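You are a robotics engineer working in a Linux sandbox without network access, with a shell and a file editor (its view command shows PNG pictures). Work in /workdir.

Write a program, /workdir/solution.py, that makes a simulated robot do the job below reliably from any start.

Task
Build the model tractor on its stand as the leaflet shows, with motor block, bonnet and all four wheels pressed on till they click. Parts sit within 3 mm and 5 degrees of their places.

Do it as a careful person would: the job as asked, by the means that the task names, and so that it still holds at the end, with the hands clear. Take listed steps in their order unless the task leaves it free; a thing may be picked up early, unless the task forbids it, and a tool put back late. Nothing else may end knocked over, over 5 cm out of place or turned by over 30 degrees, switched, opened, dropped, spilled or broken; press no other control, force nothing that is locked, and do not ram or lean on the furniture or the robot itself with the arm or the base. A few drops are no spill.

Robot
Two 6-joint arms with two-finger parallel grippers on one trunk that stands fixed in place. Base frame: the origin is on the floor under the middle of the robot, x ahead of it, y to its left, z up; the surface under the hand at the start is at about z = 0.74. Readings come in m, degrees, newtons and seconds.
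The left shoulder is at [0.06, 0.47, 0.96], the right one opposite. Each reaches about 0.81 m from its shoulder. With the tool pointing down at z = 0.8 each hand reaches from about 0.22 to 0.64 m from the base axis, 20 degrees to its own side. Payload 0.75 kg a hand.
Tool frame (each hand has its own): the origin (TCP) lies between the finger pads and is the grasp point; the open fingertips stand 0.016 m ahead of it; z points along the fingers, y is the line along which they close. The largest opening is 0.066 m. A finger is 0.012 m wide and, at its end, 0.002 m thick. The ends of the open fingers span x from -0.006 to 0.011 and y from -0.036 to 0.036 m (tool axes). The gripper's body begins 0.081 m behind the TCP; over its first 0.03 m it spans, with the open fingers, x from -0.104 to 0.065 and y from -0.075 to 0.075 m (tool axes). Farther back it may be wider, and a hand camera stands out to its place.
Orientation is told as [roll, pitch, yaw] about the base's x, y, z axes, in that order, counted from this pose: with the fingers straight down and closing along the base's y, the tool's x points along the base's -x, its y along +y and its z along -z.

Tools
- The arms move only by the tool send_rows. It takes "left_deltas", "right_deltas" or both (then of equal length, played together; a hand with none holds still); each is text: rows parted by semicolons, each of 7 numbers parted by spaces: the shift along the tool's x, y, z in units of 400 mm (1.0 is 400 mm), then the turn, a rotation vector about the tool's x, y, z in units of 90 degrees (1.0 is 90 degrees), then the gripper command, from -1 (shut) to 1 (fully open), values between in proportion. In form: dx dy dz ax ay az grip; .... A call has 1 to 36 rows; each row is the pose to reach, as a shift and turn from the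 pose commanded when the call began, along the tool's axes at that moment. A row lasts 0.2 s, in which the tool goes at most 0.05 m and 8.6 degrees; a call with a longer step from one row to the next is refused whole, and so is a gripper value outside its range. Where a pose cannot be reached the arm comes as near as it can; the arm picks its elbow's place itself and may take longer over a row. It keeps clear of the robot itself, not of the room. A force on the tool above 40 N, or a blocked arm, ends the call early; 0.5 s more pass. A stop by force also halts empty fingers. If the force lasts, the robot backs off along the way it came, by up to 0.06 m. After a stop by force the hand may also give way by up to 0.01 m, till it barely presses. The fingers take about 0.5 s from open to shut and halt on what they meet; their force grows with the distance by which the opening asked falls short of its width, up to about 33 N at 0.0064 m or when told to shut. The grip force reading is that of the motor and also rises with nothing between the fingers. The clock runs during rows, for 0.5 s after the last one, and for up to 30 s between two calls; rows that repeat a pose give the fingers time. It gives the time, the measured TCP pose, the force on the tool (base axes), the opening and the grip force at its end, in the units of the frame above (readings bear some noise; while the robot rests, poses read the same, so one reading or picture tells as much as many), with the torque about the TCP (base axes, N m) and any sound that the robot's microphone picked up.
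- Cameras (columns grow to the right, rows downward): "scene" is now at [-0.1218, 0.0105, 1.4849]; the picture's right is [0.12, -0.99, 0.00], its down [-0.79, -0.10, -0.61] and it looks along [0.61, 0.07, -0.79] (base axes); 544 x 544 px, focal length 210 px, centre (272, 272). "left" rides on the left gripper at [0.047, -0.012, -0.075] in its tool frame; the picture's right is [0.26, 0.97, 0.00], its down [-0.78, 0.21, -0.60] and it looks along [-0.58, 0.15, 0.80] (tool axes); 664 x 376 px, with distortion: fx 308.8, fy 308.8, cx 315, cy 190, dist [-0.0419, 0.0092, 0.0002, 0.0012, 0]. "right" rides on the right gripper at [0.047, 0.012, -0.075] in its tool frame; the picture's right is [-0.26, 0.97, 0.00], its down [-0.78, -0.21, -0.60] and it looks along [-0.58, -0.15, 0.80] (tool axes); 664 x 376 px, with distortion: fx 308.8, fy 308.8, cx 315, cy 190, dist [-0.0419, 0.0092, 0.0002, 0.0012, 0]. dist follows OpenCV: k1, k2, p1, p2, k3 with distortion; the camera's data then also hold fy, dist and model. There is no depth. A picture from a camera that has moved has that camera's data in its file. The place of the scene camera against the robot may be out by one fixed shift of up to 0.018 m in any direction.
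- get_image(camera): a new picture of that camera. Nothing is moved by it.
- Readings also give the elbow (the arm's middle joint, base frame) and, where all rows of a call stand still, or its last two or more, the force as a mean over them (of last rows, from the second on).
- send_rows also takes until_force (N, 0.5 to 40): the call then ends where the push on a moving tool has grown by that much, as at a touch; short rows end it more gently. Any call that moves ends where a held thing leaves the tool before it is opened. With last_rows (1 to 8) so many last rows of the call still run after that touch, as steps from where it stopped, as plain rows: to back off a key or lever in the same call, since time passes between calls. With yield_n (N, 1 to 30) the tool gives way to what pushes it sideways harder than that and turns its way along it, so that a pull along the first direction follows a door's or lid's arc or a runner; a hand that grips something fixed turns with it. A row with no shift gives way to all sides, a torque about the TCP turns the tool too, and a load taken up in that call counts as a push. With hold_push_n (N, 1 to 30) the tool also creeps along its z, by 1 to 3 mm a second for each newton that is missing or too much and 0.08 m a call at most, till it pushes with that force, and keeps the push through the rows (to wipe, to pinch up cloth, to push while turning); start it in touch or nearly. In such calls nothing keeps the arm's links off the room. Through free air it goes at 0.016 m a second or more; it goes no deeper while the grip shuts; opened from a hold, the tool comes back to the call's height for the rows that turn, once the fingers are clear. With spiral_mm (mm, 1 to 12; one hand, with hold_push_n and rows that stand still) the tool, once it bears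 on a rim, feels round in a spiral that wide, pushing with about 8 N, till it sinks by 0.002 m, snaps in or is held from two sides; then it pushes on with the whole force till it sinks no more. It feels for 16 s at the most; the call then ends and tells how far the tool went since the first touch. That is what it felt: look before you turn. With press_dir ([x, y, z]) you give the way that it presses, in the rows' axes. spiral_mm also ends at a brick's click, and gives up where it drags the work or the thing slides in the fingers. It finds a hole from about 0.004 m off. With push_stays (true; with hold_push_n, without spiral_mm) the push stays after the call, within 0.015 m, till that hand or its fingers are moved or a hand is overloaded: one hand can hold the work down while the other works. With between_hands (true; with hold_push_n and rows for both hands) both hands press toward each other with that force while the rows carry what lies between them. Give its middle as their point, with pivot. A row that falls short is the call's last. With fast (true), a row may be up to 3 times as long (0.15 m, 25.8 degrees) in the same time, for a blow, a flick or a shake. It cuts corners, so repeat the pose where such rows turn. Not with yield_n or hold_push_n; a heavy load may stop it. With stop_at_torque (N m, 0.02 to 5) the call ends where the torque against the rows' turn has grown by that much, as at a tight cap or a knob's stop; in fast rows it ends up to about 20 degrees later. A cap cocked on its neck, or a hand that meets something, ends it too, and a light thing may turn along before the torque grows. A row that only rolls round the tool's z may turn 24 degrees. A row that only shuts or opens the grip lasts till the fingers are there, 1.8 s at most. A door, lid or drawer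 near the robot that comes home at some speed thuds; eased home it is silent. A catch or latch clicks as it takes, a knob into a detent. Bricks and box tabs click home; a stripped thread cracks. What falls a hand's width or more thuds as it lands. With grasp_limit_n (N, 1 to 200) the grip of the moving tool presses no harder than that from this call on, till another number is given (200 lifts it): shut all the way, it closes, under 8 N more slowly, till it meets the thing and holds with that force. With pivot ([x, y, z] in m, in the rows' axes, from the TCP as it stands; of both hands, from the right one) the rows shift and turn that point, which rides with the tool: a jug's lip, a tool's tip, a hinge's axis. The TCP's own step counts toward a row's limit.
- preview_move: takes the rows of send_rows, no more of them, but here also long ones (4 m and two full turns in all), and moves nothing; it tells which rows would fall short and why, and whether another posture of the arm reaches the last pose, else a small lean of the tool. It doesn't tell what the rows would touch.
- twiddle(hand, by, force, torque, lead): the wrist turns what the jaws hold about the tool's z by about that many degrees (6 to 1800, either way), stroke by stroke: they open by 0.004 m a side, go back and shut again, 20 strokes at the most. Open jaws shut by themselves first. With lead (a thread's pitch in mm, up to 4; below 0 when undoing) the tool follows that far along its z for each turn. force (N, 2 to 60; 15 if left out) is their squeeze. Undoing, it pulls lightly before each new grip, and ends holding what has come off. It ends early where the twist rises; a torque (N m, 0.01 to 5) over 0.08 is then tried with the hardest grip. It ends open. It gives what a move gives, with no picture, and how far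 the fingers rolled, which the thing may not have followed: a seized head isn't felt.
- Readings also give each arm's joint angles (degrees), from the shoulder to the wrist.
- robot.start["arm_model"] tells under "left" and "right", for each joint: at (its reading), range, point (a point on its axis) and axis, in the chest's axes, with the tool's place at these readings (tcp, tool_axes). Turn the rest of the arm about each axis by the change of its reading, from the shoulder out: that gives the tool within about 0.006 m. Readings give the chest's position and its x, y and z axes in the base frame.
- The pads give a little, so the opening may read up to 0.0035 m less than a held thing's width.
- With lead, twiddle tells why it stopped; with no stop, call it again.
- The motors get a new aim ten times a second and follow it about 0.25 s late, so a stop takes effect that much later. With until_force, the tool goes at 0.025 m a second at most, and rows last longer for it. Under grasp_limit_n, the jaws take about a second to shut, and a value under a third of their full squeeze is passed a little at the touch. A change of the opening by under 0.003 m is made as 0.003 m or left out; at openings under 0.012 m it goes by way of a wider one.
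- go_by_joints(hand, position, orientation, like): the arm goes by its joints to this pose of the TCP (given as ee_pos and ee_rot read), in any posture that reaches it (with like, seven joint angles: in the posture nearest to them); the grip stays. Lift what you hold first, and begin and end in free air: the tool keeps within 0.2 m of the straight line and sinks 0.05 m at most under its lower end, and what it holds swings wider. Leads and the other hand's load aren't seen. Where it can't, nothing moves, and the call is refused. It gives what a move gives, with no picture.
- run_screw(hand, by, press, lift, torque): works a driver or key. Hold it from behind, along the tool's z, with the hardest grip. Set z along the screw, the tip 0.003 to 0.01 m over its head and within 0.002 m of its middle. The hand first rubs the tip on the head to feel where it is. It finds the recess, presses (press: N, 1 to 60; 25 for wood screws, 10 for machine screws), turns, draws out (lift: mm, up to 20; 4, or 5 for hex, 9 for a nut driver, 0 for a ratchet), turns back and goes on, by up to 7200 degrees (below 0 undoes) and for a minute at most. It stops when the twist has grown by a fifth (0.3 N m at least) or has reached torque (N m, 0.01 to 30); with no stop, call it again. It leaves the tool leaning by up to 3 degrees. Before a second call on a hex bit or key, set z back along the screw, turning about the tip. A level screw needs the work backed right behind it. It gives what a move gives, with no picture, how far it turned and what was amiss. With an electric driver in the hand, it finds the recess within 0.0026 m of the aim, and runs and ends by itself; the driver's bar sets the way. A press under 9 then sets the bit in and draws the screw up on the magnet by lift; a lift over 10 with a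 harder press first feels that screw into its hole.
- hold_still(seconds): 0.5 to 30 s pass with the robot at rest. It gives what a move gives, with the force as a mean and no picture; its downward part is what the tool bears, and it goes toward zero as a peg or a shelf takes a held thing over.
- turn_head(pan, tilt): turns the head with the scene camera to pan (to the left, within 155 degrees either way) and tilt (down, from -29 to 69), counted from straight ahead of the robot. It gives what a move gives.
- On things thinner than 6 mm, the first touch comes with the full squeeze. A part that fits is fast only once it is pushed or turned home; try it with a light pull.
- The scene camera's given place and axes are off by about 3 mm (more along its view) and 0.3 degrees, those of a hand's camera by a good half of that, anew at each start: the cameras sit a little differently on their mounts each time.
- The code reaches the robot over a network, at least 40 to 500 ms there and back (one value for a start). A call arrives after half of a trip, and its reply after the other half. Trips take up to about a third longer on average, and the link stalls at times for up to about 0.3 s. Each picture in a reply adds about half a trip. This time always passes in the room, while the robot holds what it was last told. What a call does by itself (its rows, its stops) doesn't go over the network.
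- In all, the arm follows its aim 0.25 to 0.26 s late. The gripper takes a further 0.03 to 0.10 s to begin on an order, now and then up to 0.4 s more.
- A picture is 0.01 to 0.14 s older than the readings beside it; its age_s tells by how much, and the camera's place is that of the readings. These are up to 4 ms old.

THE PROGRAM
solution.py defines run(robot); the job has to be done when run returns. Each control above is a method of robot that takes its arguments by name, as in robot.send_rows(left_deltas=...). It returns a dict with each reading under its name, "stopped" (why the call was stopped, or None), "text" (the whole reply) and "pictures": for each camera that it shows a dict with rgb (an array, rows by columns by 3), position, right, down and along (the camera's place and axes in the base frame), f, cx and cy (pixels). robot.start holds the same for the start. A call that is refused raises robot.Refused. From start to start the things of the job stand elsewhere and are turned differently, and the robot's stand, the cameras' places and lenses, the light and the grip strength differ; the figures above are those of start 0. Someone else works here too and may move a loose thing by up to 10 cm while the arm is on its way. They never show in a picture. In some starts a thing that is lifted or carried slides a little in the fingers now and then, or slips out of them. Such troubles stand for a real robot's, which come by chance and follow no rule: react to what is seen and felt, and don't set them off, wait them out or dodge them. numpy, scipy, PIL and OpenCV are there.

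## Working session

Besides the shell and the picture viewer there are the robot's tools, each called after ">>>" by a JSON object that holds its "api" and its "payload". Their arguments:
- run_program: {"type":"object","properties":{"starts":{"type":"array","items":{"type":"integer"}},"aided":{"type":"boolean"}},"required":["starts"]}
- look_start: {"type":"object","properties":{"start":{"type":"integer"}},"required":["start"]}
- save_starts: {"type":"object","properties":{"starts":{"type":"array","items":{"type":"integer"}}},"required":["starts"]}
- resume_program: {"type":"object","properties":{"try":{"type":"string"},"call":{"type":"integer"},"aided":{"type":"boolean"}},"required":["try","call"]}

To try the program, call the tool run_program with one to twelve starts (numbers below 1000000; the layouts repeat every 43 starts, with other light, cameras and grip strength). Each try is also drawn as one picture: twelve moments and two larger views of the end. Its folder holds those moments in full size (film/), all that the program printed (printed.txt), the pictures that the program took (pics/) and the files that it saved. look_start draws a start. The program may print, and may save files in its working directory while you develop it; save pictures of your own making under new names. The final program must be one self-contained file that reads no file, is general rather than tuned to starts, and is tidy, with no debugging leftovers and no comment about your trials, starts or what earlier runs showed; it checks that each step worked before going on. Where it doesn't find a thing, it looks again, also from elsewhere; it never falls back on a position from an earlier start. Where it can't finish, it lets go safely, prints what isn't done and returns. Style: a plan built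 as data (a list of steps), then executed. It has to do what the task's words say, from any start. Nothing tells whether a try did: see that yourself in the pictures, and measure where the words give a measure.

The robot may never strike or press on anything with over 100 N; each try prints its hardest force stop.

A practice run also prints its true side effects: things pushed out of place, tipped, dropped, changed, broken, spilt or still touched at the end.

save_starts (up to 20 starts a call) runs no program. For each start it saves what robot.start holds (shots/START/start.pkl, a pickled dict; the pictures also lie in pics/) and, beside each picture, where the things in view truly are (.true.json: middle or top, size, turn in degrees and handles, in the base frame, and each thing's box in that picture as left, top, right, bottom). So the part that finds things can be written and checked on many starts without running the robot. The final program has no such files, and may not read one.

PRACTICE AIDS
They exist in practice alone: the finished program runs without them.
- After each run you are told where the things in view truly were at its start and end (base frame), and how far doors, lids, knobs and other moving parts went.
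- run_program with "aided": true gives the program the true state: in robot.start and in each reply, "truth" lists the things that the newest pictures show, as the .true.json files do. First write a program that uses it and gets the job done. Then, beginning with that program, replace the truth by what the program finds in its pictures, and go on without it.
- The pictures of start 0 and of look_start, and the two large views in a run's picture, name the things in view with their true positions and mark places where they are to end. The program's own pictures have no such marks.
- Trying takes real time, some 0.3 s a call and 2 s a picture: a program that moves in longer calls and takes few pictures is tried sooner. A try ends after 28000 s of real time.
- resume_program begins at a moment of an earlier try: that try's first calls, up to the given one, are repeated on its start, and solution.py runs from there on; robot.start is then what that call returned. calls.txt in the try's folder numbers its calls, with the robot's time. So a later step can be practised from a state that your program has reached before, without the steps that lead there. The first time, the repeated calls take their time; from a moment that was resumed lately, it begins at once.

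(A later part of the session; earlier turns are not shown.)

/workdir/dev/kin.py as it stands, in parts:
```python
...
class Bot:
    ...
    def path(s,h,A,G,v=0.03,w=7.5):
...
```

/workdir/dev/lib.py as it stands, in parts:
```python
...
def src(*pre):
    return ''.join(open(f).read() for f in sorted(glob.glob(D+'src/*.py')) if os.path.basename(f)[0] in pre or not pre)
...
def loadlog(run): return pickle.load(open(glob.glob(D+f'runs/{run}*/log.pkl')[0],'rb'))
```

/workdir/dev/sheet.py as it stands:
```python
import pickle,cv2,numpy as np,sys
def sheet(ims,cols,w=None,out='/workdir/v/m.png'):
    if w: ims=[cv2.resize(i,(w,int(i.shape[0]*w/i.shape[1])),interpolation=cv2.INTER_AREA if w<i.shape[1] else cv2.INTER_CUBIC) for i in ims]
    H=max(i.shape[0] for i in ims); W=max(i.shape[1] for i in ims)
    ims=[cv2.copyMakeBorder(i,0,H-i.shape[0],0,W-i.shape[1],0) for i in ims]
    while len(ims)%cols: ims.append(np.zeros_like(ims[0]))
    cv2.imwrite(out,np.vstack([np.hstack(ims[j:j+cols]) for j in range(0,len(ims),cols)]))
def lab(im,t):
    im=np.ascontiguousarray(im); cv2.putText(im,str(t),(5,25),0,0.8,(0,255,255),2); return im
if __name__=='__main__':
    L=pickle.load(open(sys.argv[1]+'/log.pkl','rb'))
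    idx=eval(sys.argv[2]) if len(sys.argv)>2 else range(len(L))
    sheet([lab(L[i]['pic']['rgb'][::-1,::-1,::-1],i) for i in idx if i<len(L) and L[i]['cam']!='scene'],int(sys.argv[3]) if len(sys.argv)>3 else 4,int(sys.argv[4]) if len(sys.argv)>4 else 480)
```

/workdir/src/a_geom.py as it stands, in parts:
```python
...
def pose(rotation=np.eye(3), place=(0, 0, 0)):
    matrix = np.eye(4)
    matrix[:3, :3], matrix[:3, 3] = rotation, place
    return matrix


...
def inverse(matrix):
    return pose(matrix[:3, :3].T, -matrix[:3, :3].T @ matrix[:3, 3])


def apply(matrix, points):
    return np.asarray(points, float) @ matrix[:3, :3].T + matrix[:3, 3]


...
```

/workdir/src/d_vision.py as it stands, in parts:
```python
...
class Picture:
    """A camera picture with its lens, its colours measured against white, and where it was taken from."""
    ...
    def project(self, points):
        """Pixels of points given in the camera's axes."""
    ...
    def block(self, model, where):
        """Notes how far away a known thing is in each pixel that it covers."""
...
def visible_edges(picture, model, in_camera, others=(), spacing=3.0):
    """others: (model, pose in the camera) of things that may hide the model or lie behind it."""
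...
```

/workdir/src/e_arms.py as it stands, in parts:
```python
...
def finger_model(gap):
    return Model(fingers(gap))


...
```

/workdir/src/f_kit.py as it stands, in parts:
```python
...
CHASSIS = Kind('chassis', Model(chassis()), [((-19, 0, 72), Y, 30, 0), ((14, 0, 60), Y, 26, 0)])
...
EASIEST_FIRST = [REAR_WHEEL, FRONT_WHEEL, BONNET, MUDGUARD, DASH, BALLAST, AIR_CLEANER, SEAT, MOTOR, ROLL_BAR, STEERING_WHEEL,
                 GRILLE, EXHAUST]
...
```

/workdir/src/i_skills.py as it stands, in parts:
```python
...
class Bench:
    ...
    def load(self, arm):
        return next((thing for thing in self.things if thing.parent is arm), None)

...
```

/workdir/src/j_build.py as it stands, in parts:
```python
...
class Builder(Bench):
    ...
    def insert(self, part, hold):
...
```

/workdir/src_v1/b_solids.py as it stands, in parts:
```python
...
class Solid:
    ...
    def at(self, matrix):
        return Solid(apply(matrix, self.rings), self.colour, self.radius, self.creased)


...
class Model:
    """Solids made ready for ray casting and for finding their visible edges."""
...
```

```bash
cd /workdir; sed -n '/CHECKPOINT moved/,$p' runs/011_start3/dev.txt | cut -c1-250 | sed 's/  */ /g' | grep -v ' saw ' | head -190
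```

```text
 163 #77 CHECKPOINT moved 77
 174 #82 < inspect True motor block@[598. 316. 764.] tilt90 yaw-132 cpu6.3
 174 #82 < pick Hold(172 left w30 tcp[599. 312. 774.] z[-0.01 -0.01 -1. ] x[ 0.7 0.7 -0. ] inpart z[ 0. -1. -0.] y[ 0. -0. -1.] p[ 3. 11. 15.]) cpu3.9
 203 #90 align True [-0.8 -0.5 -2.3]0.5 [-0.7 -1.4 0.5]0.4 [-1.2 -1.3 -0.9]0.4 [ 0.2 0.8 -4.1]0.4 [1.4 0.7 4.6]0.3 [0.7 0.6 1.6]0.2
 206 #92 grip 0 gap 29.2 33.2
 206 #92 < pick motor block@[598. 316. 764.] tilt90 yaw-133 cpu0.6
 208 #94 < stop Hold(168 left w30 tcp[518. 160. 770.] z[-0. -0. -1.] x[ 0.9 0.3 -0. ] inpart z[ 0. -1. -0.] y[-0. 0. -1.] p[ 3. 9. 15.]) cpu0.1
 222 #103 align True [-3.5 0.8 -3.4]1.0 [ 0.4 -0. -2.2]0.4 [ 1.2 0.6 -2.1]0.1 [ 1.3 0.6 -2. ]0.1 [-0.9 0.2 -1.2]0.6 [ 1.5 -1.3 4.1]0.5 [-0.7 -1.5 0.4]0.4
 225 #105 grip 45 gap 45.3 0.0
 227 #106 < put motor block@[519. 164. 765.] tilt90 yaw-160 cpu0.8
 228 #107 grip 66.0 gap 66.0 0.1
 238 #111 < inspect True motor block@[518. 165. 764.] tilt89 yaw-160 cpu5.9
 238 #111 < pick Hold(107 left w58 tcp[515. 172. 779.] z[ 0.25 -0.65 -0.72] x[-0.2 0.7 -0.7] inpart z[ 0. -0.7 -0.7] y[-1. 0. 0.] p[ 0. 17. 27.]) cpu4.1
 252 #113 NOT SEEN left motor block
 252 #113 ! pick the motor block is no longer where it was
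 252 #113 TROUBLE motor block the motor block is no longer where it was
 262 #117 < inspect True grille@[392. 116. 764.] tilt0 yaw-22 cpu5.8
 262 #117 < pick Hold(8 left w16 tcp[393. 122. 783.] z[-0.09 -0.24 -0.97] x[-0.4 -0.9 0.3] inpart z[-0. -0.3 -1. ] y[-1. 0. -0.] p[ 0. 6. 34.]) cpu0.0
 286 #126 align True [-0. 2.1 0.2]0.3 [ 0.8 -0.6 0.5]0.2 [ 1.2 -1. 0.5]0.4 [-0.1 -1.3 0.6]0.2 [-1.3 -0.9 0.2]0.3 [1.9 2.2 1.1]0.3 [-0.7 -0.7 -0. ]0.3
 288 #128 grip 0 gap 15.0 33.0
 288 #128 < pick grille@[390. 117. 763.] tilt0 yaw-22 cpu0.4
 290 #130 GOAL Hold(10 left w16 tcp[448. 18. 839.] z[-0.01 -0.31 -0.95] x[-0.1 -0.9 0.3] inpart z[ 0. -0.3 -1. ] y[-1. -0. -0.] p[-0. 7. 33.])
 290 #130 CHECKPOINT fetched grille 130
 301 #137 align True [ 0.4 1.7 -0.8]0.2 [-0.1 0.9 -2.2]0.3 [ 0.1 -0.4 -1.2]0.3
 302 #140 align True [ 0.1 -0. 0. ]0.4
 302 #140 push start [ 0.2 -0. 11. ] [-0.2 0.2 0.3] F [-10.1 10.6 0. ] gap 15.0
 305 #141 push down [ 1.6 -0.9 8.3] [-0.5 -0.3 0.2] F [ 1.4 -0.3 8.1] gap 15.0
 309 #142 push wiggle 1.5 [-1. 0.3 2.2] [ 0.3 -0.1 -0.4] F [-1.7 1.5 1.9] gap 15.0
 310 #143 push seat [-0.7 0. 0.3] [ 0.2 -0.3 -0.4] F [ 2.9 -2.1 5.4] gap 15.0
 312 #144 push force 4 [-0.8 0.2 0.2] [ 0.3 -0.4 -0.4] F [-6.4 7.3 6.1] gap 15.0
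 313 #147 push seen [-0.7 0.1 0.3] [ 0.4 -0.5 -0.5] F [ 5.2 -5.6 4.9] gap 15.0
 315 #148 grip 31 gap 31.1 0.1
 318 #149 < insert grille@[447. 11. 820.] tilt1 yaw-6 cpu2.4
 318 #151 RESULT grille [-0.49 0.05 -0.18] [ 0.22 0.48 -0.02] truth [(array([64.4, -0.3, 81. ]), 0)] model [65.39 -0.02 80.31]
 323 #153 grip 66.0 gap 66.0 0.2
 330 #157 < inspect True dash@[549. 240. 771.] tilt1 yaw-28 cpu4.2
 330 #157 < pick Hold(0 left w30 tcp[553. 237. 780.] z[ 0.01 -0.02 -1. ] x[-0.9 0.5 -0. ] inpart z[ 0. -0. -1.] y[-0. 1. 0.] p[ 3. 0. 30.]) cpu0.0
 346 #165 align True [-1.7 -1.1 -0.5]0.4 [-0.8 -1.6 -1.1]0.3 [ 1.4 0.2 -0.4]0.4 [ 1.5 0.1 -0.4]0.4 [-1.2 0.3 -0.8]0.7 [-0.3 0.7 1.4]0.4
 349 #167 grip 0 gap 29.0 33.0
 349 #167 < pick dash@[550. 240. 771.] tilt1 yaw-29 cpu0.3
 351 #169 GOAL Hold(0 left w30 tcp[364. 20. 848.] z[-0.01 -0.01 -1. ] x[-1. 0.1 0. ] inpart z[-0. -0. -1.] y[ 0. 1. -0.] p[ 1. 0. 29.])
 351 #169 CHECKPOINT fetched dash 169
 358 #173 NOT SEEN right dash
 362 #175 align True [ 2.2 1.7 -0.7]0.4 [-0. 0.3 -1. ]0.4
 380 #191 align False [-2.1 -0.7 -1.1]0.3 [-1. 0.2 -1.4]0.2 [ 0.5 0.1 -1.5]0.1 [ 0.5 0.1 -1.6]0.1 [ 0.5 0.1 -1.7]0.1 [-0.3 -0.7 1.7]0.3 [-0.4 -0.5 -0.6]0.3 [-0.5 -0.4 -0.9]0.3 [ 1.6 1.4 -1. ]0.4 [ 0.4 2.3 -2.3]0.4 [ 1. -2.4 4.2]0.6 [ 0.1 
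 380 #191 push start [-1.1 1.2 8.1] [0.4 0.3 0.2] F [-2.9 1.7 1.2] gap 29.0
 382 #192 push down [-0. 0.2 5.5] [0.2 0. 0.1] F [-0.5 1.3 2.2] gap 29.0
 386 #193 push wiggle 1.5 [0.1 0.3 1.8] [ 0.7 -0.1 0. ] F [-5.2 7.6 0.7] gap 29.0
 388 #194 push seat [ 0.4 -0. 0.1] [ 0.7 -0.3 0. ] F [-1. 0.6 4.7] gap 29.0
 389 #195 push force 4 [ 0.7 -0.2 -0. ] [ 0.7 -0.4 -0. ] F [ 1.6 -1.8 10.7] gap 29.0
 390 #198 NOT SEEN right dash
 390 #198 push seen [ 0.2 -0.3 0.7] [ 0.8 -0.3 0. ] F [-1.7 3.3 4.1] gap 29.0
 392 #199 grip 45 gap 45.1 0.0
 394 #200 < insert dash@[362. 20. 842.] tilt1 yaw-6 cpu2.2
 394 #202 RESULT dash [ 0.27 -0.42 -0.21] [-0.18 -0.14 -0.25] truth [(array([-20.1, -0.1, 102. ]), 0)] model [-21.97 0.04 101.84]
 406 #207 < inspect True bonnet@[ 595. -247. 762.] tilt2 yaw-17 cpu5.3
 406 #207 < pick Hold(19 right w33 tcp[ 584. -243. 773.] z[ 0.24 -0.05 -0.97] x[ 0.9 -0.3 0.2] inpart z[ 0.3 -0. -1. ] y[ 0. -1. -0.] p[-12. 0. 22.]) cpu0.0
 419 #211 align True [-4.9 2.4 -4.2]1.3 [ 0.7 0.4 -1.4]0.4
 422 #213 grip 0 gap 32.4 33.0
 422 #213 < pick bonnet@[ 597. -245. 762.] tilt2 yaw-17 cpu0.3
 424 #215 GOAL Hold(13 right w33 tcp[406. 16. 858.] z[ 0.26 -0.02 -0.97] x[ 1. -0.1 0.3] inpart z[ 0.3 0. -1. ] y[ 0. -1. -0.] p[-9. -0. 23.])
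 424 #215 CHECKPOINT fetched bonnet 215
 446 #228 align True [-2.6 0.6 -2.5]0.8 [ 0.5 -1.7 -1.2]0.8 [ 0.5 -1.7 -0.9]0.5 [-1. -0.1 -1.2]0.3 [-0.4 0.6 0.3]0.1 [ 0.6 1.7 -0.8]0.5 [ 0.3 -1.9 -3.8]0.6 [0.4 1.1 2.4]0.6 [-0.1 0.3 0.9]0.3
 446 #230 NOT SEEN left bonnet
 451 #234 align True [-0.4 -2.7 -0.8]0.7 [ 0.6 -0. -0.5]0.1 [ 0.5 -0. -0.3]0.1 [-0.1 0.3 -0. ]0.1
 451 #234 push start [-0.2 0.3 11. ] [0.1 0. 0.1] F [ 7.9 10.5 -4.6] gap 32.4
 454 #235 push down [-0.6 -0.4 4.5] [-0. -0.2 0.1] F [-0.5 -3.6 2. ] gap 32.4
 456 #236 push seat [-0.2 0.3 2.1] [ 0.2 -0.4 0. ] F [0.4 1.8 1.8] gap 32.4
 457 #237 push force 4 [-2.2 -1.2 -0.1] [-0.2 -0. -0.1] F [-2.7 -6.1 3.4] gap 32.4
 459 #238 push force 8 [-3. -2.3 -2.4] [-0.1 0.7 -0.4] F [ 0.4 -1.7 6.3] gap 32.4
 460 #239 push force 12 [ -3.7 -6.9 -10.2] [-0.2 2.3 -1.2] F [4.7 4.9 9.3] gap 32.2
 462 #240 push force 16 [ -3.8 -7.2 -10.3] [ 0.2 3.4 -1.3] F [ 4. 1.2 17. ] gap 32.2
 464 #241 push force 20 [ -3.9 -7.4 -10.3] [ 0.8 4.6 -1.4] F [ 2.9 0. 21.1] gap 32.2
 465 #242 push force 25 [ -4.1 -7.5 -10.2] [ 1.6 6.1 -1.7] F [11. 12.9 26.7] gap 32.2
 466 #243 push force 30 [ -4.5 -7.7 -10.6] [ 2.5 8.1 -1.9] F [ 4.3 2.5 28.5] gap 32.2
 471 #245 NOT SEEN right bonnet
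 471 #246 NOT SEEN left bonnet
 471 #246 push seen [-3.9 -6.8 -8.9] [ 2.6 7.6 -1.5] F [-5. -7.6 0.5] gap 32.2
 473 #247 grip 48 gap 48.3 0.0
 476 #248 < insert bonnet@[412. 7. 837.] tilt8 yaw-7 cpu2.7
 476 #250 NOT SEEN left bonnet
 476 #250 RESULT bonnet [-4.01 -6.91 -9.13] [1.89 6.62 0.03] truth [(array([29.9, -6.9, 97. ]), 23)] model [ 31.46 -0.07 106.95]
 486 #253 grip 0 gap 0.0 25.3
 493 #257 align True [1.9 0.9 1.9]0.6 [-1.4 2.4 -4.1]0.8 [ 0.7 -2.7 3.6]0.8 [-0.9 -0.3 -0.7]0.4
 497 #259 press 4 1.63 F [-7.6 10.4 -0.5]
 498 #260 press 8 -1.87 F [-3.2 5. 0.7]
 500 #261 press 12 -9.63 F [-1.8 1.8 1.5]
 502 #262 press 16 -14.26 F [-3.5 4.7 9.4]
 503 #263 press 20 -14.91 F [-1. 4.4 15.4]
 504 #264 press 25 -15.96 F [ 0. 1.3 20.4]
 506 #265 press 30 -16.17 F [ 5.1 -6.4 29.4]
 509 #266 < press False bonnet@[412. 7. 837.] tilt7 yaw-6 cpu0.8
 509 #267 NOT SEEN right bonnet
 509 #268 NOT SEEN left bonnet
 509 #268 RESULT bonnet [-4. -6.92 -9.12] [1.9 6.62 0.03] truth [(array([29.8, -5.9, 97. ]), 23)] model [ 31.46 -0.07 106.95]
 511 #269 grip 66.0 gap 66.0 0.1
 518 #273 < inspect True rear wheel@[494. 331. 791.] tilt90 yaw2 cpu3.4
 518 #273 < pick Hold(0 left w21 tcp[524. 332. 811.] z[ 0.04 -0.01 -1. ] x[-1. -0. -0.] inpart z[-0.3 1. -0. ] y[-0. -0. 1.] p[ 35. -10. 10.]) cpu0.0
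 536 #280 align True [-1.7 -1. -0.5]0.5 [ 0.1 -1.5 -0.9]0.2 [-1.1 -0.3 -2.7]0.2 [1.2 0.4 1.2]0.2 [0.9 0.1 0.9]0.1
 538 #282 grip 0 gap 21.6 32.8
 538 #282 < pick rear wheel@[494. 331. 791.] tilt91 yaw2 cpu0.3
 540 #284 GOAL Hold(0 left w21 tcp[358. 69. 824.] z[-0. -0. -1.] x[-1. 0.1 0. ] inpart z[ 0.3 1. -0. ] y[-0. 0. 1.] p[ 24. -26. 11.])
 540 #284 CHECKPOINT fetched rear wheel 284
 552 #291 align True [ 0.8 2.1 -1.2]0.5 [-0.8 0.1 -0.2]0.2 [-0.3 -0.6 0.4]0.2
 560 #299 align True [ 0.5 -0.7 0.7]0.3 [2.1 0.4 0.5]0.7 [-0.3 0.4 -0.9]0.3 [-0.5 1. -0.4]0.3 [-0.3 0.7 -0.2]0.4 [-0.2 -0.6 0.3]0.4
 560 #299 push start [-0.2 -0.2 19.6] [-0. -0.4 -0.1] F [-6.4 8. -0.7] gap 21.6
 562 #300 push down [-0. 0.2 13.2] [-0. -0.3 -0.1] F [-5.7 8.6 0.4] gap 21.6
 564 #301 push seat [0. 0.2 2. ] [ 0.3 -0.4 -0. ] F [-8.4 11.9 2.1] gap 21.6
 566 #302 push force 4 [-0.3 0.2 1.4] [-0.2 -0.2 0.7] F [-5.3 16. 0.1] gap 21.6
 568 #305 push seen [ 0.2 -0.1 1.5] [-0.2 0.3 0.3] F [0.1 0.4 3.6] gap 21.6
 570 #306 grip 33 gap 32.4 0.0
 572 #307 < insert rear wheel@[328. 73. 805.] tilt90 yaw-6 cpu1.9
 572 #309 RESULT rear wheel [0.23 0.05 1.64] [-0.54 0.4 0.22] truth [(array([-59.6, 50. , 66. ]), 90), (array([ 163.5, -359.9, 51. ]), 90)] model [-61.01 47.7 66.01]
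 572 #309 ! press there is no free way for the hand
 572 #309 TROUBLE rear wheel there is no free way for the hand
 578 #311 grip 66.0 gap 65.1 0.0
 584 #315 < inspect False rear wheel@[328. 73. 805.] tilt91 yaw-6 cpu0.4
 597 #325 grip 66.0 gap 66.0 0.0
 636 #354 < survey cpu2.4
 636 #354 TROUBLE rear wheel the rear wheel is not to be seen
 643 #358 < inspect True front wheel@[389. 325. 773.] tilt92 yaw1 cpu2.8
 643 #358 < pick Hold(9 left w48 tcp[388. 328. 789.] z[ 0.11 -0.03 -0.99] x[ 0. -1. 0.] inpart z[-1. -0. -0.] y[-0. -1. 0.] p[16. -0. 10.]) cpu0.0
 660 #362 align True [-1.3 -0.7 -0. ]0.7 [0.1 0.2 0.2]0.2
 663 #364 grip 0 gap 46.7 33.3
 663 #364 < pick front wheel@[391. 325. 773.] tilt91 yaw1 cpu0.3
 665 #366 GOAL Hold(2 left w48 tcp[446. 54. 804.] z[-0. -0.02 -1. ] x[-0.1 -1. 0. ] inpart z[ 0.5 0.9 -0. ] y[-0.9 0.5 0. ] p[ -8. -15. 8.])
 665 #366 CHECKPOINT fetched front wheel 366
 673 #370 NOT SEEN right front wheel
 675 #371 align True [ 0.5 0.9 -0.4]0.5
 675 #373 NOT SEEN right front wheel
 684 #380 align True [-1.1 -0.7 -0.8]0.3 [-0.6 -0.8 -1.6]0.2 [-1.8 1.4 -1.4]0.5 [-0.6 0.8 0.3]0.4 [ 1.8 -1.1 2.4]0.2 [1.6 0.2 1. ]0.6 [ 0.2 0.9 -0.2]0.4
 684 #380 push start [ 0.2 0.1 15.2] [-0. -0.3 0.2] F [-9.6 10.6 1.3] gap 46.7
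 686 #381 push down [ 0.9 0.3 11.1] [ 0.4 -0.6 0.5] F [-14.8 15.8 3.2] gap 46.7
 691 #382 push wiggle 1.5 [-0.9 1.2 4.3] [-1.2 -0.2 0.9] F [-7.3 11.9 0.4] gap 46.7
 694 #383 push seat [-0.3 0.9 3.9] [-0.6 -0.3 1.2] F [-8.7 9.2 6.1] gap 46.7
 696 #384 push force 4 [-0.4 1. 3.5] [-1.2 -0.1 1.8] F [-3. 12. 4.] gap 46.7
 698 #385 >> heard: snap
 698 #385 push force 8 [ 0.1 0.6 -1.5] [-3.5 0.5 2.6] F [2.6 9.9 2.8] gap 46.7
 700 #386 push force 12 [-25.8 12.1 -44. ] [-7. 5.5 4.8] F [ 4.8 2.5 -4.4] gap 46.7
 702 #387 >> left hand out of reach, approached as far as the arm can: row 11 (row 11: the arm would meet the other arm; short by 0.004 m and 0.0 degrees)
 702 #387 push force 16 [-46.1 19. -72.6] [-10.3 8.5 7.2] F [-5.1 17.9 -3. ] gap 46.5
 703 #388 >> left hand out of reach, approached as far as the arm can: row 1 (row 1: the arm would meet the other arm; short by 0.004 m and 1.0 degrees)
 703 #388 push force 20 [-47.5 18.5 -74.8] [-10.5 8.8 7.2] F [-5.2 16.8 -4.4] gap 46.5
 704 #389 >> left hand out of reach, approached as far as the arm can: row 1 (row 1: the arm would meet the other arm; short by 0.005 m and 1.0 degrees)
 704 #389 push force 25 [-47.9 18.5 -75.2] [-10.5 8.9 7.3] F [-3.6 15.3 -2.3] gap 46.5
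 705 #390 >> left hand out of reach, approached as far as the arm can: row 1 (row 1: the arm would meet the other arm; short by 0.005 m and 1.0 degrees)
 705 #390 push force 30 [-47.9 18.6 -75.3] [-10.5 8.9 7.3] F [-3.1 14.5 -2.8] gap 46.5
 718 #393 NOT SEEN left chassis
 718 #394 NOT SEEN right chassis
 718 #394 NOT SEEN right front wheel
 718 #394 push seen [-11.9 4.3 -21.5] [ 3.4 -0.3 2.5] F [-20.9 4.2 -4.8] gap 45.8
 720 #395 grip 62 gap 63.5 5.7
 722 #396 < insert front wheel@[431. 32. 790.] tilt87 yaw-5 cpu2.3
 722 #397 NOT SEEN left chassis
 722 #397 NOT SEEN left front wheel
 722 #398 NOT SEEN right chassis
 722 #398 NOT SEEN right front wheel
 722 #398 RESULT front wheel [-11.9 4.34 -21.48] [ 3.37 -0.33 2.46] truth [(array([58.3, 42.4, 48. ]), 90)] model [58.31 40.7 47.99]
 729 #399 Traceback (most recent call last):
 File "solution.py", line 2045, in run
 try: fn(Proxy(robot))
 ~~^^^^^^^^^^^^^^
 File "solution.py", line 2185, in run
 try: one(b,robot,step,place)
 ~~~^^^^^^^^^^^^^^^^^^^^
 File "solution.py", line 2175, in one
 b.press(part,place,{MOTOR:(0,0,30),BONNET:(-4,0,14),REAR_WHEEL:(0,0,21),FRONT_WHEEL:(0,0,13)}[part.kind]); look()
 ~~~~~~~^^^^^^^^^^^^^^^^^^^^^^^^^^^^^^^^^^^^^^^^^^^^^^^^^^^^^^^^^^^^^^^^^^^^^^^^^^^^^^^^^^^^^^^^^^^^^^^^^^
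 File "solution.py", line 2064, in g
 try: r=f(self,*a,**k)
 ~^^^^^^^^^^^^^
 File "solution.py", line 1946, in press
 self.travel(arm, moved(best.tool, way * (out + 22)))
 ~~~~~^^^^^^^^^^^^^^^^^^^^^^^^^^^^^
 File "solution.py", line 106, in moved
 return shift(*step) @ matrix
 ~~~~~~~~~~~~~^~~~~~~~
ValueError: matmul: Input operand 1 does not have enough dimensions (has 0, gufunc core with signature (n?,k),(k,m?)->(n?,m?) requires 1)

 729 #399 real 987.15 cpu 130.19
```

```bash
cd /workdir; sed -n '1,/CHECKPOINT moved/p' runs/011_start2/dev.txt | cut -c1-200 | sed 's/  */ /g' | grep -v '< spot' | tail -42; echo ------; sed -n '/fetched rear/,$p' runs/011_start4/dev.txt | cut -c1-230 | sed 's/  */ /g' | head -40
```

```text
 5 #3 saw l fingers 0.58 372 [-1.3 -1.4 -0.6] [ 0. -0. 0.]
 5 #3 saw l chassis 0.41 767 [-2.3 0.1 -7.3] [-0.1 -3. -0. ]
 10 #5 saw l chassis 0.39 949 [-1. -3.4 1.5] [-0.4 0.4 0.2]
 13 #7 saw l chassis 0.36 900 [ 1.3 0.2 -0.7] [ 0. -0.2 -0.1]
 18 #9 saw l chassis 0.42 918 [-1.4 -1. 0.8] [-0.2 0.3 -0.1]
 21 #11 saw l chassis 0.44 787 [-1. -0.4 0.9] [-0.2 0. 0.2]
 26 #13 saw l chassis 0.39 837 [-0.2 -0.6 0.6] [-0.1 0. 0.1]
 34 #16 saw r fingers 0.66 375 [ 2.1 -0.7 -2. ] [ 0.2 0.1 -0.2]
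 34 #16 saw r chassis 0.45 702 [ 8.8 5.1 -1.6] [-0.4 -0.1 -1. ]
 38 #18 saw r chassis 0.48 893 [ 0.9 -2.7 0.1] [-0.1 0.1 0.2]
 42 #20 saw r chassis 0.45 941 [ 0.7 -0.5 0.6] [-0. -0. -0.]
 47 #22 saw r chassis 0.42 904 [ 0.6 -2.1 -0.3] [-0.2 -0.1 0.1]
 52 #24 saw r chassis 0.5 782 [-1. -0.7 2.9] [-0.1 0.3 -0. ]
 56 #26 saw r chassis 0.46 863 [ 1.5 0.2 -0.4] [ 0. -0.3 -0. ]
 102 #55 < survey cpu26.6
 102 #55 CHECKPOINT surveyed 55
 102 #55 Hold(10 right w26 tcp[451. -18. 810.] z[ 0.26 -0. -0.97] x[ 1. -0. 0.3] inpart z[-0.3 -0. -1. ] y[0. 1. 0.] p[20. 0. 70.])
 139 #58 saw r chassis 0.48 608 [ 0.7 -0.2 1.6] [-0.3 0.1 -0.1]
 159 #72 align True [-1.9 -0.2 -2.5]0.7 [ 0.6 2.4 -1.4]0.3 [ 1.7 -0.7 -3.1]0.2 [ 1.2 -2. -3.2]0.6 [ 0.2 -1.7 -1.2]0.9 [-4. 2.7 3.6]0.3 [ 3.2 -0.6 0.4]0.4 [ 2.6 -0.3 0.4]0.2 [-1.3 -0.5 0.4]0.
 162 #74 grip 0 gap 26.0 25.0
 162 #74 < pick chassis@[471. -18. 784.] tilt0 yaw179 cpu0.6
 211 #110 drag [432.28 -18.54 735.87] 178.15 [19.5 10.2 -8.3] [-6.41 -0.14 -3.02]
 213 #111 drag [397.69 -17.67 736.55] 178.36 [18.1 7.7 -5.3] [-5.3 0.01 -2.29]
 215 #112 drag [363.42 -16.51 737.42] 178.49 [17.7 9.6 -9.2] [-5.24 0.97 -1.47]
 216 #113 drag [334.96 -18.06 737.93] 178.01 [15.6 7.1 -5. ] [-6.39 0.15 -1.05]
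 220 #114 drag [378.66 -32.15 746.34] -178.56 [ -5.1 -1. -10.8] [ 28.26 -11.95 4.51]
 224 #115 drag [346.45 -17.76 741.05] 178.22 [14.2 3.2 -3.3] [-6.41 3.41 1.84]
 228 #117 grip 42 gap 42.0 0.0
 240 #121 NOT SEEN left chassis
 247 #123 grip 66.0 gap 66.0 0.0
 250 #125 NOT SEEN right chassis
 250 #125 CHECKPOINT moved 125
------
 658 #317 CHECKPOINT fetched rear wheel 317
 665 #320 saw r rear wheel 0.53 151 [-0.2 0.1 0.1] [ 0. -0.1 0.4]
 665 #320 saw r chassis 0.28 525 [2.8 0.2 0.9] [ 0.1 -0.6 0.2]
 665 #321 saw l chassis 0.39 777 [0.4 1.1 0.4] [ 0.1 0. -0.1]
 665 #321 saw l rear wheel 0.36 76 [ 2. -0.4 -0.9] [-0.6 -0.3 -1.4]
 676 #328 align True [-3.3 3.1 -7.2]0.9 [ 0. 1.6 -1.6]1.3 [0.3 2.8 0.5]1.0 [0.3 2.9 0.5]1.0 [0.7 1.6 0.5]1.2 [-0.1 -3.4 1.5]0.2 [-0.1 -0.4 -0.2]0.1
 676 #329 saw r rear wheel 0.48 150 [-0.1 0.1 0.1] [0.1 0. 0.1]
 676 #329 saw r chassis 0.41 546 [ 1.1 0.3 -0. ] [ 0.1 -0.1 0.1]
 676 #330 saw l chassis 0.39 759 [-0.2 0.1 0.3] [ 0. 0.1 -0. ]
 676 #330 saw l rear wheel 0.44 79 [ 1.2 -0.2 -0.6] [-0.3 -0.1 -0.9]
 696 #344 align True [ 0.4 0.4 -2.2]0.4 [-0.8 0.2 -2.4]0.3 [-1.2 -0.1 -0.8]0.1 [-1.1 -0.1 -0.5]0.1 [-0.8 -0.2 -0. ]0.1 [4.6 0.1 5.5]0.9 [0.4 1.8 2.5]0.5 [-2.2 0.8 -0.1]0.4 [-0.5 -0.7 -1.4]0.5 [ 1. -1.5 -1.4]0.4 [0.4 0.9 1.4]
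 696 #344 push start [ 0.1 -0.1 19.5] [-0. -0.4 -0. ] F [ -8.1 -11.8 -1.5] gap 21.6
 697 #345 push down [ 0.2 0.6 18. ] [ 1. -1.2 -0.3] F [-13.5 -18.6 3.3] gap 21.6
 702 #346 push wiggle 1.5 [ 3.1 0.5 17.7] [ 1.9 -0.8 -0.9] F [ -7.4 -10.9 1.1] gap 21.6
 707 #347 push wiggle 3 [ 4.7 1.1 16.5] [ 2.2 -0.1 -1.6] F [-0.6 -3.6 0. ] gap 21.6
 712 #348 push wiggle 4.5 [ 7.4 0.8 14.4] [ 1.9 0.7 -2.5] F [ -5.3 -10.3 -1.8] gap 21.6
 713 #350 saw r rear wheel 0.39 153 [ 0.4 -0.3 -0.1] [ 0. 0.2 -0.6]
 713 #350 NOT SEEN right chassis
 713 #351 saw l chassis 0.27 743 [-0.5 -0.7 0.1] [-0. 0. 0.]
 713 #351 saw l rear wheel 0.45 68 [0. 0. 0.2] [ 0.1 -0. -0. ]
 713 #351 push seen [ 7.8 0.3 15. ] [ 2.4 0.9 -3. ] F [-6.3 -6.9 -0.3] gap 21.6
 713 #351 ! insert not engaged
 713 #351 TROUBLE rear wheel not engaged
 717 #352 < stop NOHOLD cpu0.1
 723 #353 Traceback (most recent call last):
 File "solution.py", line 2185, in run
 try: one(b,robot,step,place)
 ~~~^^^^^^^^^^^^^^^^^^^^
 File "solution.py", line 2167, in one
 place=b.insert(part,hold)
 File "solution.py", line 2064, in g
 try: r=f(self,*a,**k)
 ~^^^^^^^^^^^^^
 File "solution.py", line 1927, in insert
 self.push_home(arm, part, tool_at, offset)
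 ~~~~~~~~~~~~~~^^^^^^^^^^^^^^^^^^^^^^^^^^^^
 File "solution.py", line 2125, in push_home
 if h>k.travel-3: raise Trouble('not engaged')
 ^^^^^^^^^^^^^^^^^^^^^^^^^^^^
<run_path>.Trouble: not engaged
```

```bash
cd /workdir; ls runs/011_start2 runs/011_start2/film; cat dev/lib.py dev/sh2.py dev/det.py
```

```text
runs/011_start2:
calls.txt
ck_125.pkl
ck_182.pkl
ck_321.pkl
ck_55.pkl
dev.txt
film
film.png
log.pkl
pics
printed.txt
solution.py

runs/011_start2/film:
00_0s.png
01_26s.png
02_52s.png
03_90s.png
04_141s.png
05_175s.png
06_220s.png
07_294s.png
08_365s.png
09_510s.png
10_634s.png
11_763s.png
import pickle,sys,os,time,json,glob,types
D='/workdir/'
def src(*pre):
    return ''.join(open(f).read() for f in sorted(glob.glob(D+'src/*.py')) if os.path.basename(f)[0] in pre or not pre)
sys.path.insert(0,D+'dev')
from sheet import sheet,lab
def loadlog(run): return pickle.load(open(glob.glob(D+f'runs/{run}*/log.pkl')[0],'rb'))
import sys; sys.path.insert(0,'/workdir/dev')
from lib import *
import numpy as np
L=loadlog(sys.argv[1])['pics']; idx=eval(sys.argv[2])
sheet([lab((255*(L[i]['pic']['rgb'][::-1,::-1,::-1]/255)**.75).astype(np.uint8),i) for i in idx if i<len(L)],int(sys.argv[3]),int(sys.argv[4]))
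import sys; sys.path.insert(0,'/workdir/dev')
from lib import *
exec(src()); np.set_printoptions(precision=1,suppress=True,linewidth=170)
NAMES={'grey motor block':MOTOR,'radiator grille':GRILLE,'dash and fuel tank':DASH,'teal bonnet':BONNET,'rear tractor wheel':REAR_WHEEL,'front tractor wheel':FRONT_WHEEL,'front ballast':BALLAST,'brown tractor seat':SEAT,'mudguard':MUDGUARD,'roll bar':ROLL_BAR,'steering wheel':STEERING_WHEEL,'air cleaner':AIR_CLEANER,'exhaust stack':EXHAUST}
def mk(p):
    P=Picture(p['pic']); P.pose=p.get('pose2',p['pose']); P.white=p['white']; P.block(finger_model(round(p['gap'],1)),P.pose@inverse(p['mount'])); P.truth=p['truth']; return P
def crop(P,model,where,label='',size=220,draw=True,others=()):
    u=P.pixels_of(apply(where,model.middle)); r=model.reach*1.25*P.focal/np.linalg.norm(apply(where,model.middle)-P.pose[:3,3])*1.1
    k=2*r/size; M=np.array([[-k,0,u[0]+r],[0,-k,u[1]+r]])
    im=cv2.warpAffine(P.rgb[...,::-1].astype(np.uint8).copy(),M,(size,size),flags=cv2.INTER_CUBIC|cv2.WARP_INVERSE_MAP)
    if draw:
        e=visible_edges(P,model,inverse(P.pose)@where,others,spacing=max(.7,4*k))
        for q in P.pixels_of(apply(where,e.points)): cv2.circle(im,tuple(np.rint((u+r-q)/k*8).astype(int).tolist()),7,(255,0,255),-1,cv2.LINE_AA,3)
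    cv2.putText(im,label,(2,13),0,.45,(0,0,0),3); cv2.putText(im,label,(2,13),0,.45,(0,255,255),1); return im
def versus(P,kind,where):
    c=apply(where,kind.model.middle); ts=[t for t in P.truth if NAMES.get(t['name']) is kind]
    if not ts: return 'no truth'
    t=min(ts,key=lambda t:np.linalg.norm(np.array(t['centre'])*1000-c))
    return f"d {c-np.array(t['centre'])*1000} tilt {angle(where[:3,2],Z):.0f}/{t.get('tilt',0):.0f} dyaw {wrap(heading(where)+90-t.get('yaw',0)):.0f}"
```

```bash
cd /workdir; cat > dev/m1.py <<'E'
import sys; sys.path.insert(0,'/workdir/dev')
from lib import *
import numpy as np
np.set_printoptions(precision=2,suppress=True,linewidth=170)
L=loadlog(sys.argv[1])
for i in range(int(sys.argv[2]),int(sys.argv[3])):
    n,kw,r=L['calls'][i-1-L['base']]; a=sys.argv[4]
    rows=kw.get(a+'_deltas','').split(';')
    print(i,n,len(rows),rows[-1],r.get(a+'_ee_pos'),r.get(a+'_joint angles'),r.get(a+'_ft_force'),r.get('stopped'))
E
python3 dev/m1.py 011_start2 109 118 right; python3 - <<'E'
import pickle,json
s=pickle.load(open('/workdir/shots/0/start.pkl','rb'))
print(s.keys()); print(json.dumps(s['arm_model'],default=str)[:2500])
E
```

```text
109 send_rows 4  0.021650 -0.005749 -0.020417 0.004149 0.008859 0.002302 -1.000000 [0.4468, -0.0138, 0.8058] [53.3, 56.5, 0.0, 48.0, -11.5, 69.0, -121.8] [-12.8, -17.7, 2.8] None
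110 send_rows 12  -0.183687 -0.072504 -0.088199 0.045049 -0.032718 -0.023191 -1.000000 [0.413, -0.0153, 0.8066] [55.2, 50.4, 0.0, 59.7, -10.0, 63.2, -118.7] [19.5, 10.2, -8.3] None
111 send_rows 6  -0.087436 0.007477 -0.013352 -0.004364 -0.000732 0.004108 -1.000000 [0.3786, -0.0147, 0.8073] [58.3, 46.3, 0.0, 67.5, -10.6, 60.1, -115.0] [18.1, 7.7, -5.3] None
112 send_rows 6  -0.084632 0.007795 -0.013491 -0.003898 -0.000235 0.003040 -1.000000 [0.344, -0.0134, 0.8081] [61.7, 43.1, 0.0, 73.6, -11.6, 58.1, -110.8] [17.7, 9.6, -9.2] None
113 send_rows 5  -0.063043 0.011582 -0.009642 -0.005291 0.001052 0.003049 -1.000000 [0.3151, -0.0146, 0.8085] [64.8, 40.7, 0.0, 78.2, -12.7, 56.8, -106.5] [15.6, 7.1, -5.0] None
114 send_rows 16  0.264583 0.096640 -0.000078 -0.028138 0.123272 0.014861 -1.000000 [0.3498, -0.0265, 0.814] [63.4, 40.5, 0.0, 78.7, -21.8, 55.4, -106.4] [-5.1, -1.0, -10.8] None
115 send_rows 15  -0.243767 -0.106784 -0.059282 0.050321 -0.115216 -0.023658 -1.000000 [0.3257, -0.0157, 0.8114] [63.6, 40.2, 0.0, 78.4, -12.8, 55.4, -107.5] [14.2, 3.2, -3.3] None
116 send_rows 12  0.113649 0.068359 0.019728 -0.025026 0.019151 0.035222 -1.000000 [0.3204, -0.0143, 0.8116] [64.2, 40.2, 0.0, 78.5, -12.7, 55.7, -107.4] [1.5, 6.9, -6.4] None
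117 send_rows 1 0.000000 0.000000 0.000000 0.000000 0.000000 0.000000 0.272727 [0.3228, -0.0151, 0.8119] [64.0, 40.2, 0.0, 78.5, -13.0, 55.6, -107.1] [0.8, 2.7, -4.3] None
dict_keys(['stopped', 'text', 'time_s', 'left_ee_pos', 'left_ee_rot', 'left_ft_force', 'left_wrist_torque', 'left_finger_gap', 'left_finger_force', 'left_joint angles', 'left_elbow', 'right_ee_pos', 'right_ee_rot', 'right_ft_force', 'right_wrist_torque', 'right_finger_gap', 'right_finger_force', 'right_joint angles', 'right_elbow', 'chest position', 'chest axes', 'head pan, tilt', 'pictures', 'arm_model'])
{"left": {"at": [54.56, 28.53, 0.0, 60.86, 0.05, 91.61, 54.24], "range": [[-175.0, 175.0], [-104.0, 70.0], [0.0, 0.0], [2.0, 178.0], [-175.0, 175.0], [-105.0, 126.0], [-175.0, 175.0]], "point": [[0.06, 0.47, -0.048], [0.06, 0.47, 0.0], [0.06, 0.47, 0.0], [0.1734, 0.3106, 0.2351], [0.2894, 0.1477, 0.2372], [0.3473, 0.0662, 0.2383], [0.3462, 0.0676, 0.1336]], "axis": [[0.0, 0.0, -1.0], [0.8148, 0.5798, 0.0], [0.0, 0.0, 0.0], [0.8148, 0.5798, 0.0], [-0.5798, 0.8147, -0.0106], [0.8148, 0.5798, -0.0009], [0.0108, -0.0137, 0.9998]], "slides": [false, false, false, false, false, false, false], "tcp": [0.3453, 0.0689, 0.0386], "tool_axes": [[-0.9999, 0.0048, 0.0101], [0.0049, 0.9999, 0.0137], [-0.01, 0.0137, -0.9999]]}, "right": {"at": [50.69, 9.32, 0.0, 78.22, 0.0, 93.36, 50.47], "range": [[-175.0, 175.0], [-104.0, 70.0], [0.0, 0.0], [2.0, 178.0], [-175.0, 175.0], [-105.0, 126.0], [-175.0, 175.0]], "point": [[0.06, -0.47, -0.048], [0.06, -0.47, 0.0], [0.06, -0.47, 0.0], [0.128, -0.3869, 0.2864], [0.2546, -0.2323, 0.295], [0.3179, -0.155, 0.2993], [0.3168, -0.1563, 0.1946]], "axis": [[0.0, 0.0, 1.0], [-0.7738, 0.6335, 0.0], [0.0, 0.0, 0.0], [-0.7738, 0.6335, 0.0], [0.6329, 0.7731, 0.043], [-0.7738, 0.6335, 0.0001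], [-0.0099, -0.012, -0.9999]], "slides": [false, false, false, false, false, false, false], "tcp": [0.3159, -0.1574, 0.0996], "tool_axes": [[-1.0, -0.0031, 0.0092], [-0.0033, 0.9999, -0.012], [-0.0091, -0.012, -0.9999]]}}
```

View /workdir/runs/011_start2/film.png

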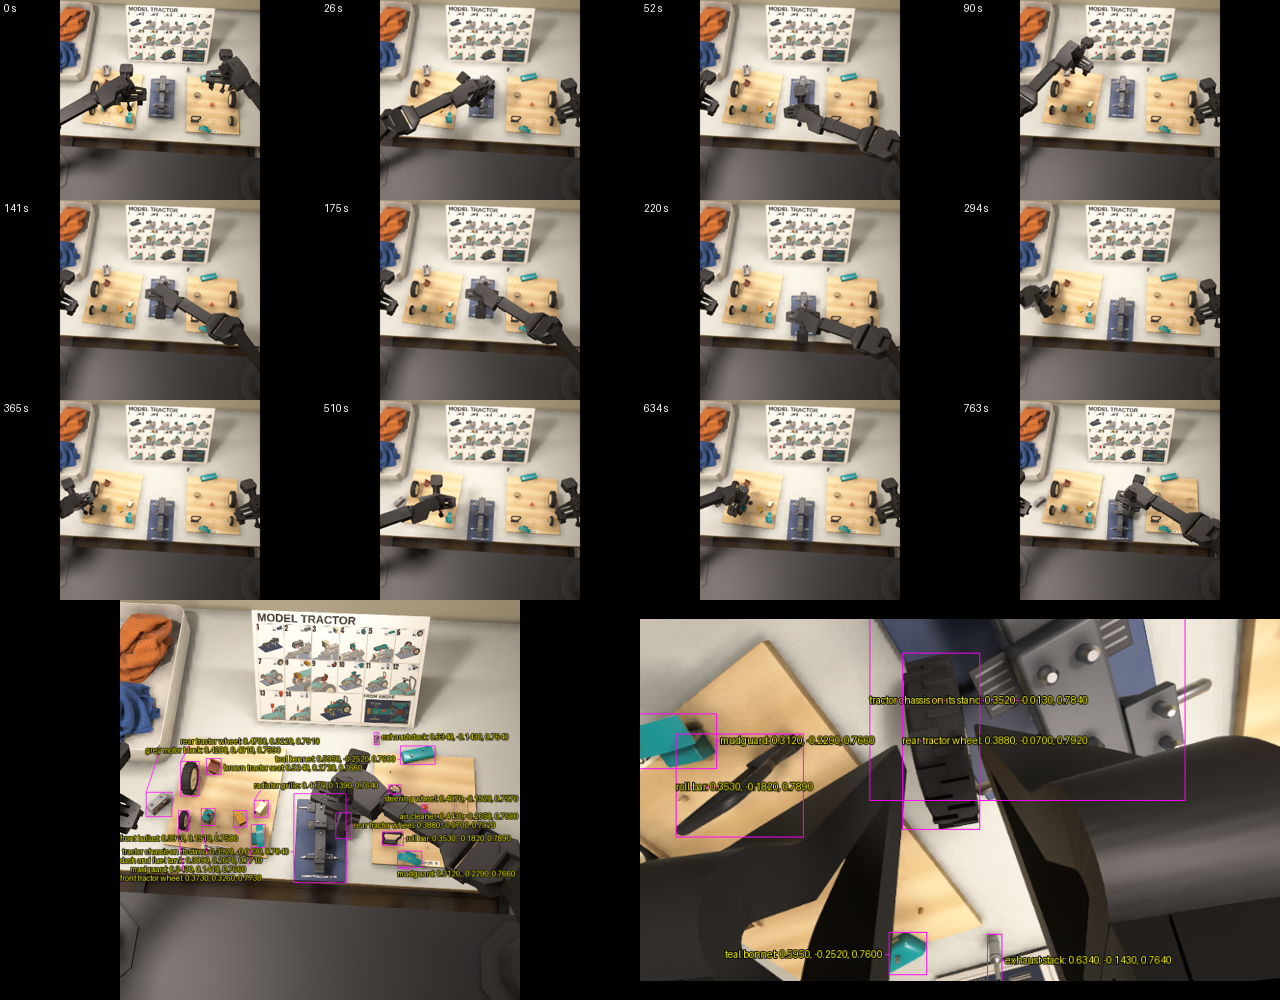

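```bash
cd /workdir; cat dev/sheet.py; cat > dev/ov.py <<'E'
# ov.py RUN 'calls' cols width [raw]
import sys; sys.path.insert(0,'/workdir/dev')
from lib import *
exec(src()); np.set_printoptions(precision=1,suppress=True,linewidth=170)
KINDS={k.name:k for k in [CHASSIS,*EASIEST_FIRST]}
def rundir(run): return glob.glob(D+f'runs/{run}')[0]
def mk(run,p):
    f=glob.glob(rundir(run)+f"/pics/{p['call']:03d}_{p['cam']}.png")[0]
    P=Picture(dict(p['pic'],rgb=cv2.imread(f)[...,::-1].copy())); P.pose=p.get('pose2',p['pose']); P.white=p['white']; P.block(finger_model(round(p['gap'],1)),P.pose@inverse(p['mount'])); P.truth=p['truth']; return P
def model_of(name,fitted):
    m=KINDS[name].model
    return Model(m.solids+[s.at(pl) for n,pl in fitted for s in KINDS[n].model.solids]) if fitted else m
def overlay(P,items,k=2):
    im=cv2.resize((255*(P.rgb[...,::-1]/255)**.7).astype(np.uint8),None,fx=k,fy=k,interpolation=cv2.INTER_CUBIC)
    for model,inc,col in items:
        e=visible_edges(P,model,inc,spacing=3.5)
        for q in P.project(apply(inc,e.points)): cv2.circle(im,tuple(np.rint(((q+.5)*k-.5)*8).astype(int).tolist()),8,col,-1,cv2.LINE_AA,3)
    return im
if __name__=='__main__':
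    run=sys.argv[1]; L={p['call']:p for p in loadlog(run)['pics']}; ims=[]
    for c in eval(sys.argv[2]):
        if c not in L: continue
        p=L[c]; P=mk(run,p)
        items=[] if len(sys.argv)>5 else [(model_of(n,f),after,((0,255,0) if n=='chassis' else (255,0,255)) if r else (0,0,255)) for n,before,after,r,f in p.get('tried',[])]
        ims.append(lab(overlay(P,items)[::-1,::-1].copy(),f"{c} {p['cam']}"))
    sheet(ims,int(sys.argv[3]),int(sys.argv[4]))
E
python3 dev/ov.py 011_start4 '[320,321,329,330,350,351]' 2 900
```

```text
import pickle,cv2,numpy as np,sys
def sheet(ims,cols,w=None,out='/workdir/v/m.png'):
    if w: ims=[cv2.resize(i,(w,int(i.shape[0]*w/i.shape[1])),interpolation=cv2.INTER_AREA if w<i.shape[1] else cv2.INTER_CUBIC) for i in ims]
    H=max(i.shape[0] for i in ims); W=max(i.shape[1] for i in ims)
    ims=[cv2.copyMakeBorder(i,0,H-i.shape[0],0,W-i.shape[1],0) for i in ims]
    while len(ims)%cols: ims.append(np.zeros_like(ims[0]))
    cv2.imwrite(out,np.vstack([np.hstack(ims[j:j+cols]) for j in range(0,len(ims),cols)]))
def lab(im,t):
    im=np.ascontiguousarray(im); cv2.putText(im,str(t),(5,25),0,0.8,(0,255,255),2); return im
if __name__=='__main__':
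    L=pickle.load(open(sys.argv[1]+'/log.pkl','rb'))
    idx=eval(sys.argv[2]) if len(sys.argv)>2 else range(len(L))
    sheet([lab(L[i]['pic']['rgb'][::-1,::-1,::-1],i) for i in idx if i<len(L) and L[i]['cam']!='scene'],int(sys.argv[3]) if len(sys.argv)>3 else 4,int(sys.argv[4]) if len(sys.argv)>4 else 480)Traceback (most recent call last):
  File "/workdir/dev/ov.py", line 23, in <module>
    p=L[c]; P=mk(run,p)
              ~~^^^^^^^
  File "/workdir/dev/ov.py", line 8, in mk
    f=glob.glob(rundir(run)+f"/pics/{p['call']:03d}_{p['cam']}.png")[0]
      ~~~~~~~~~~~~~~~~~~~~~~~~~~~~~~~~~~~~~~~~~~~~~~~~~~~~~~~~~~~~~~^^^
IndexError: list index out of range
```

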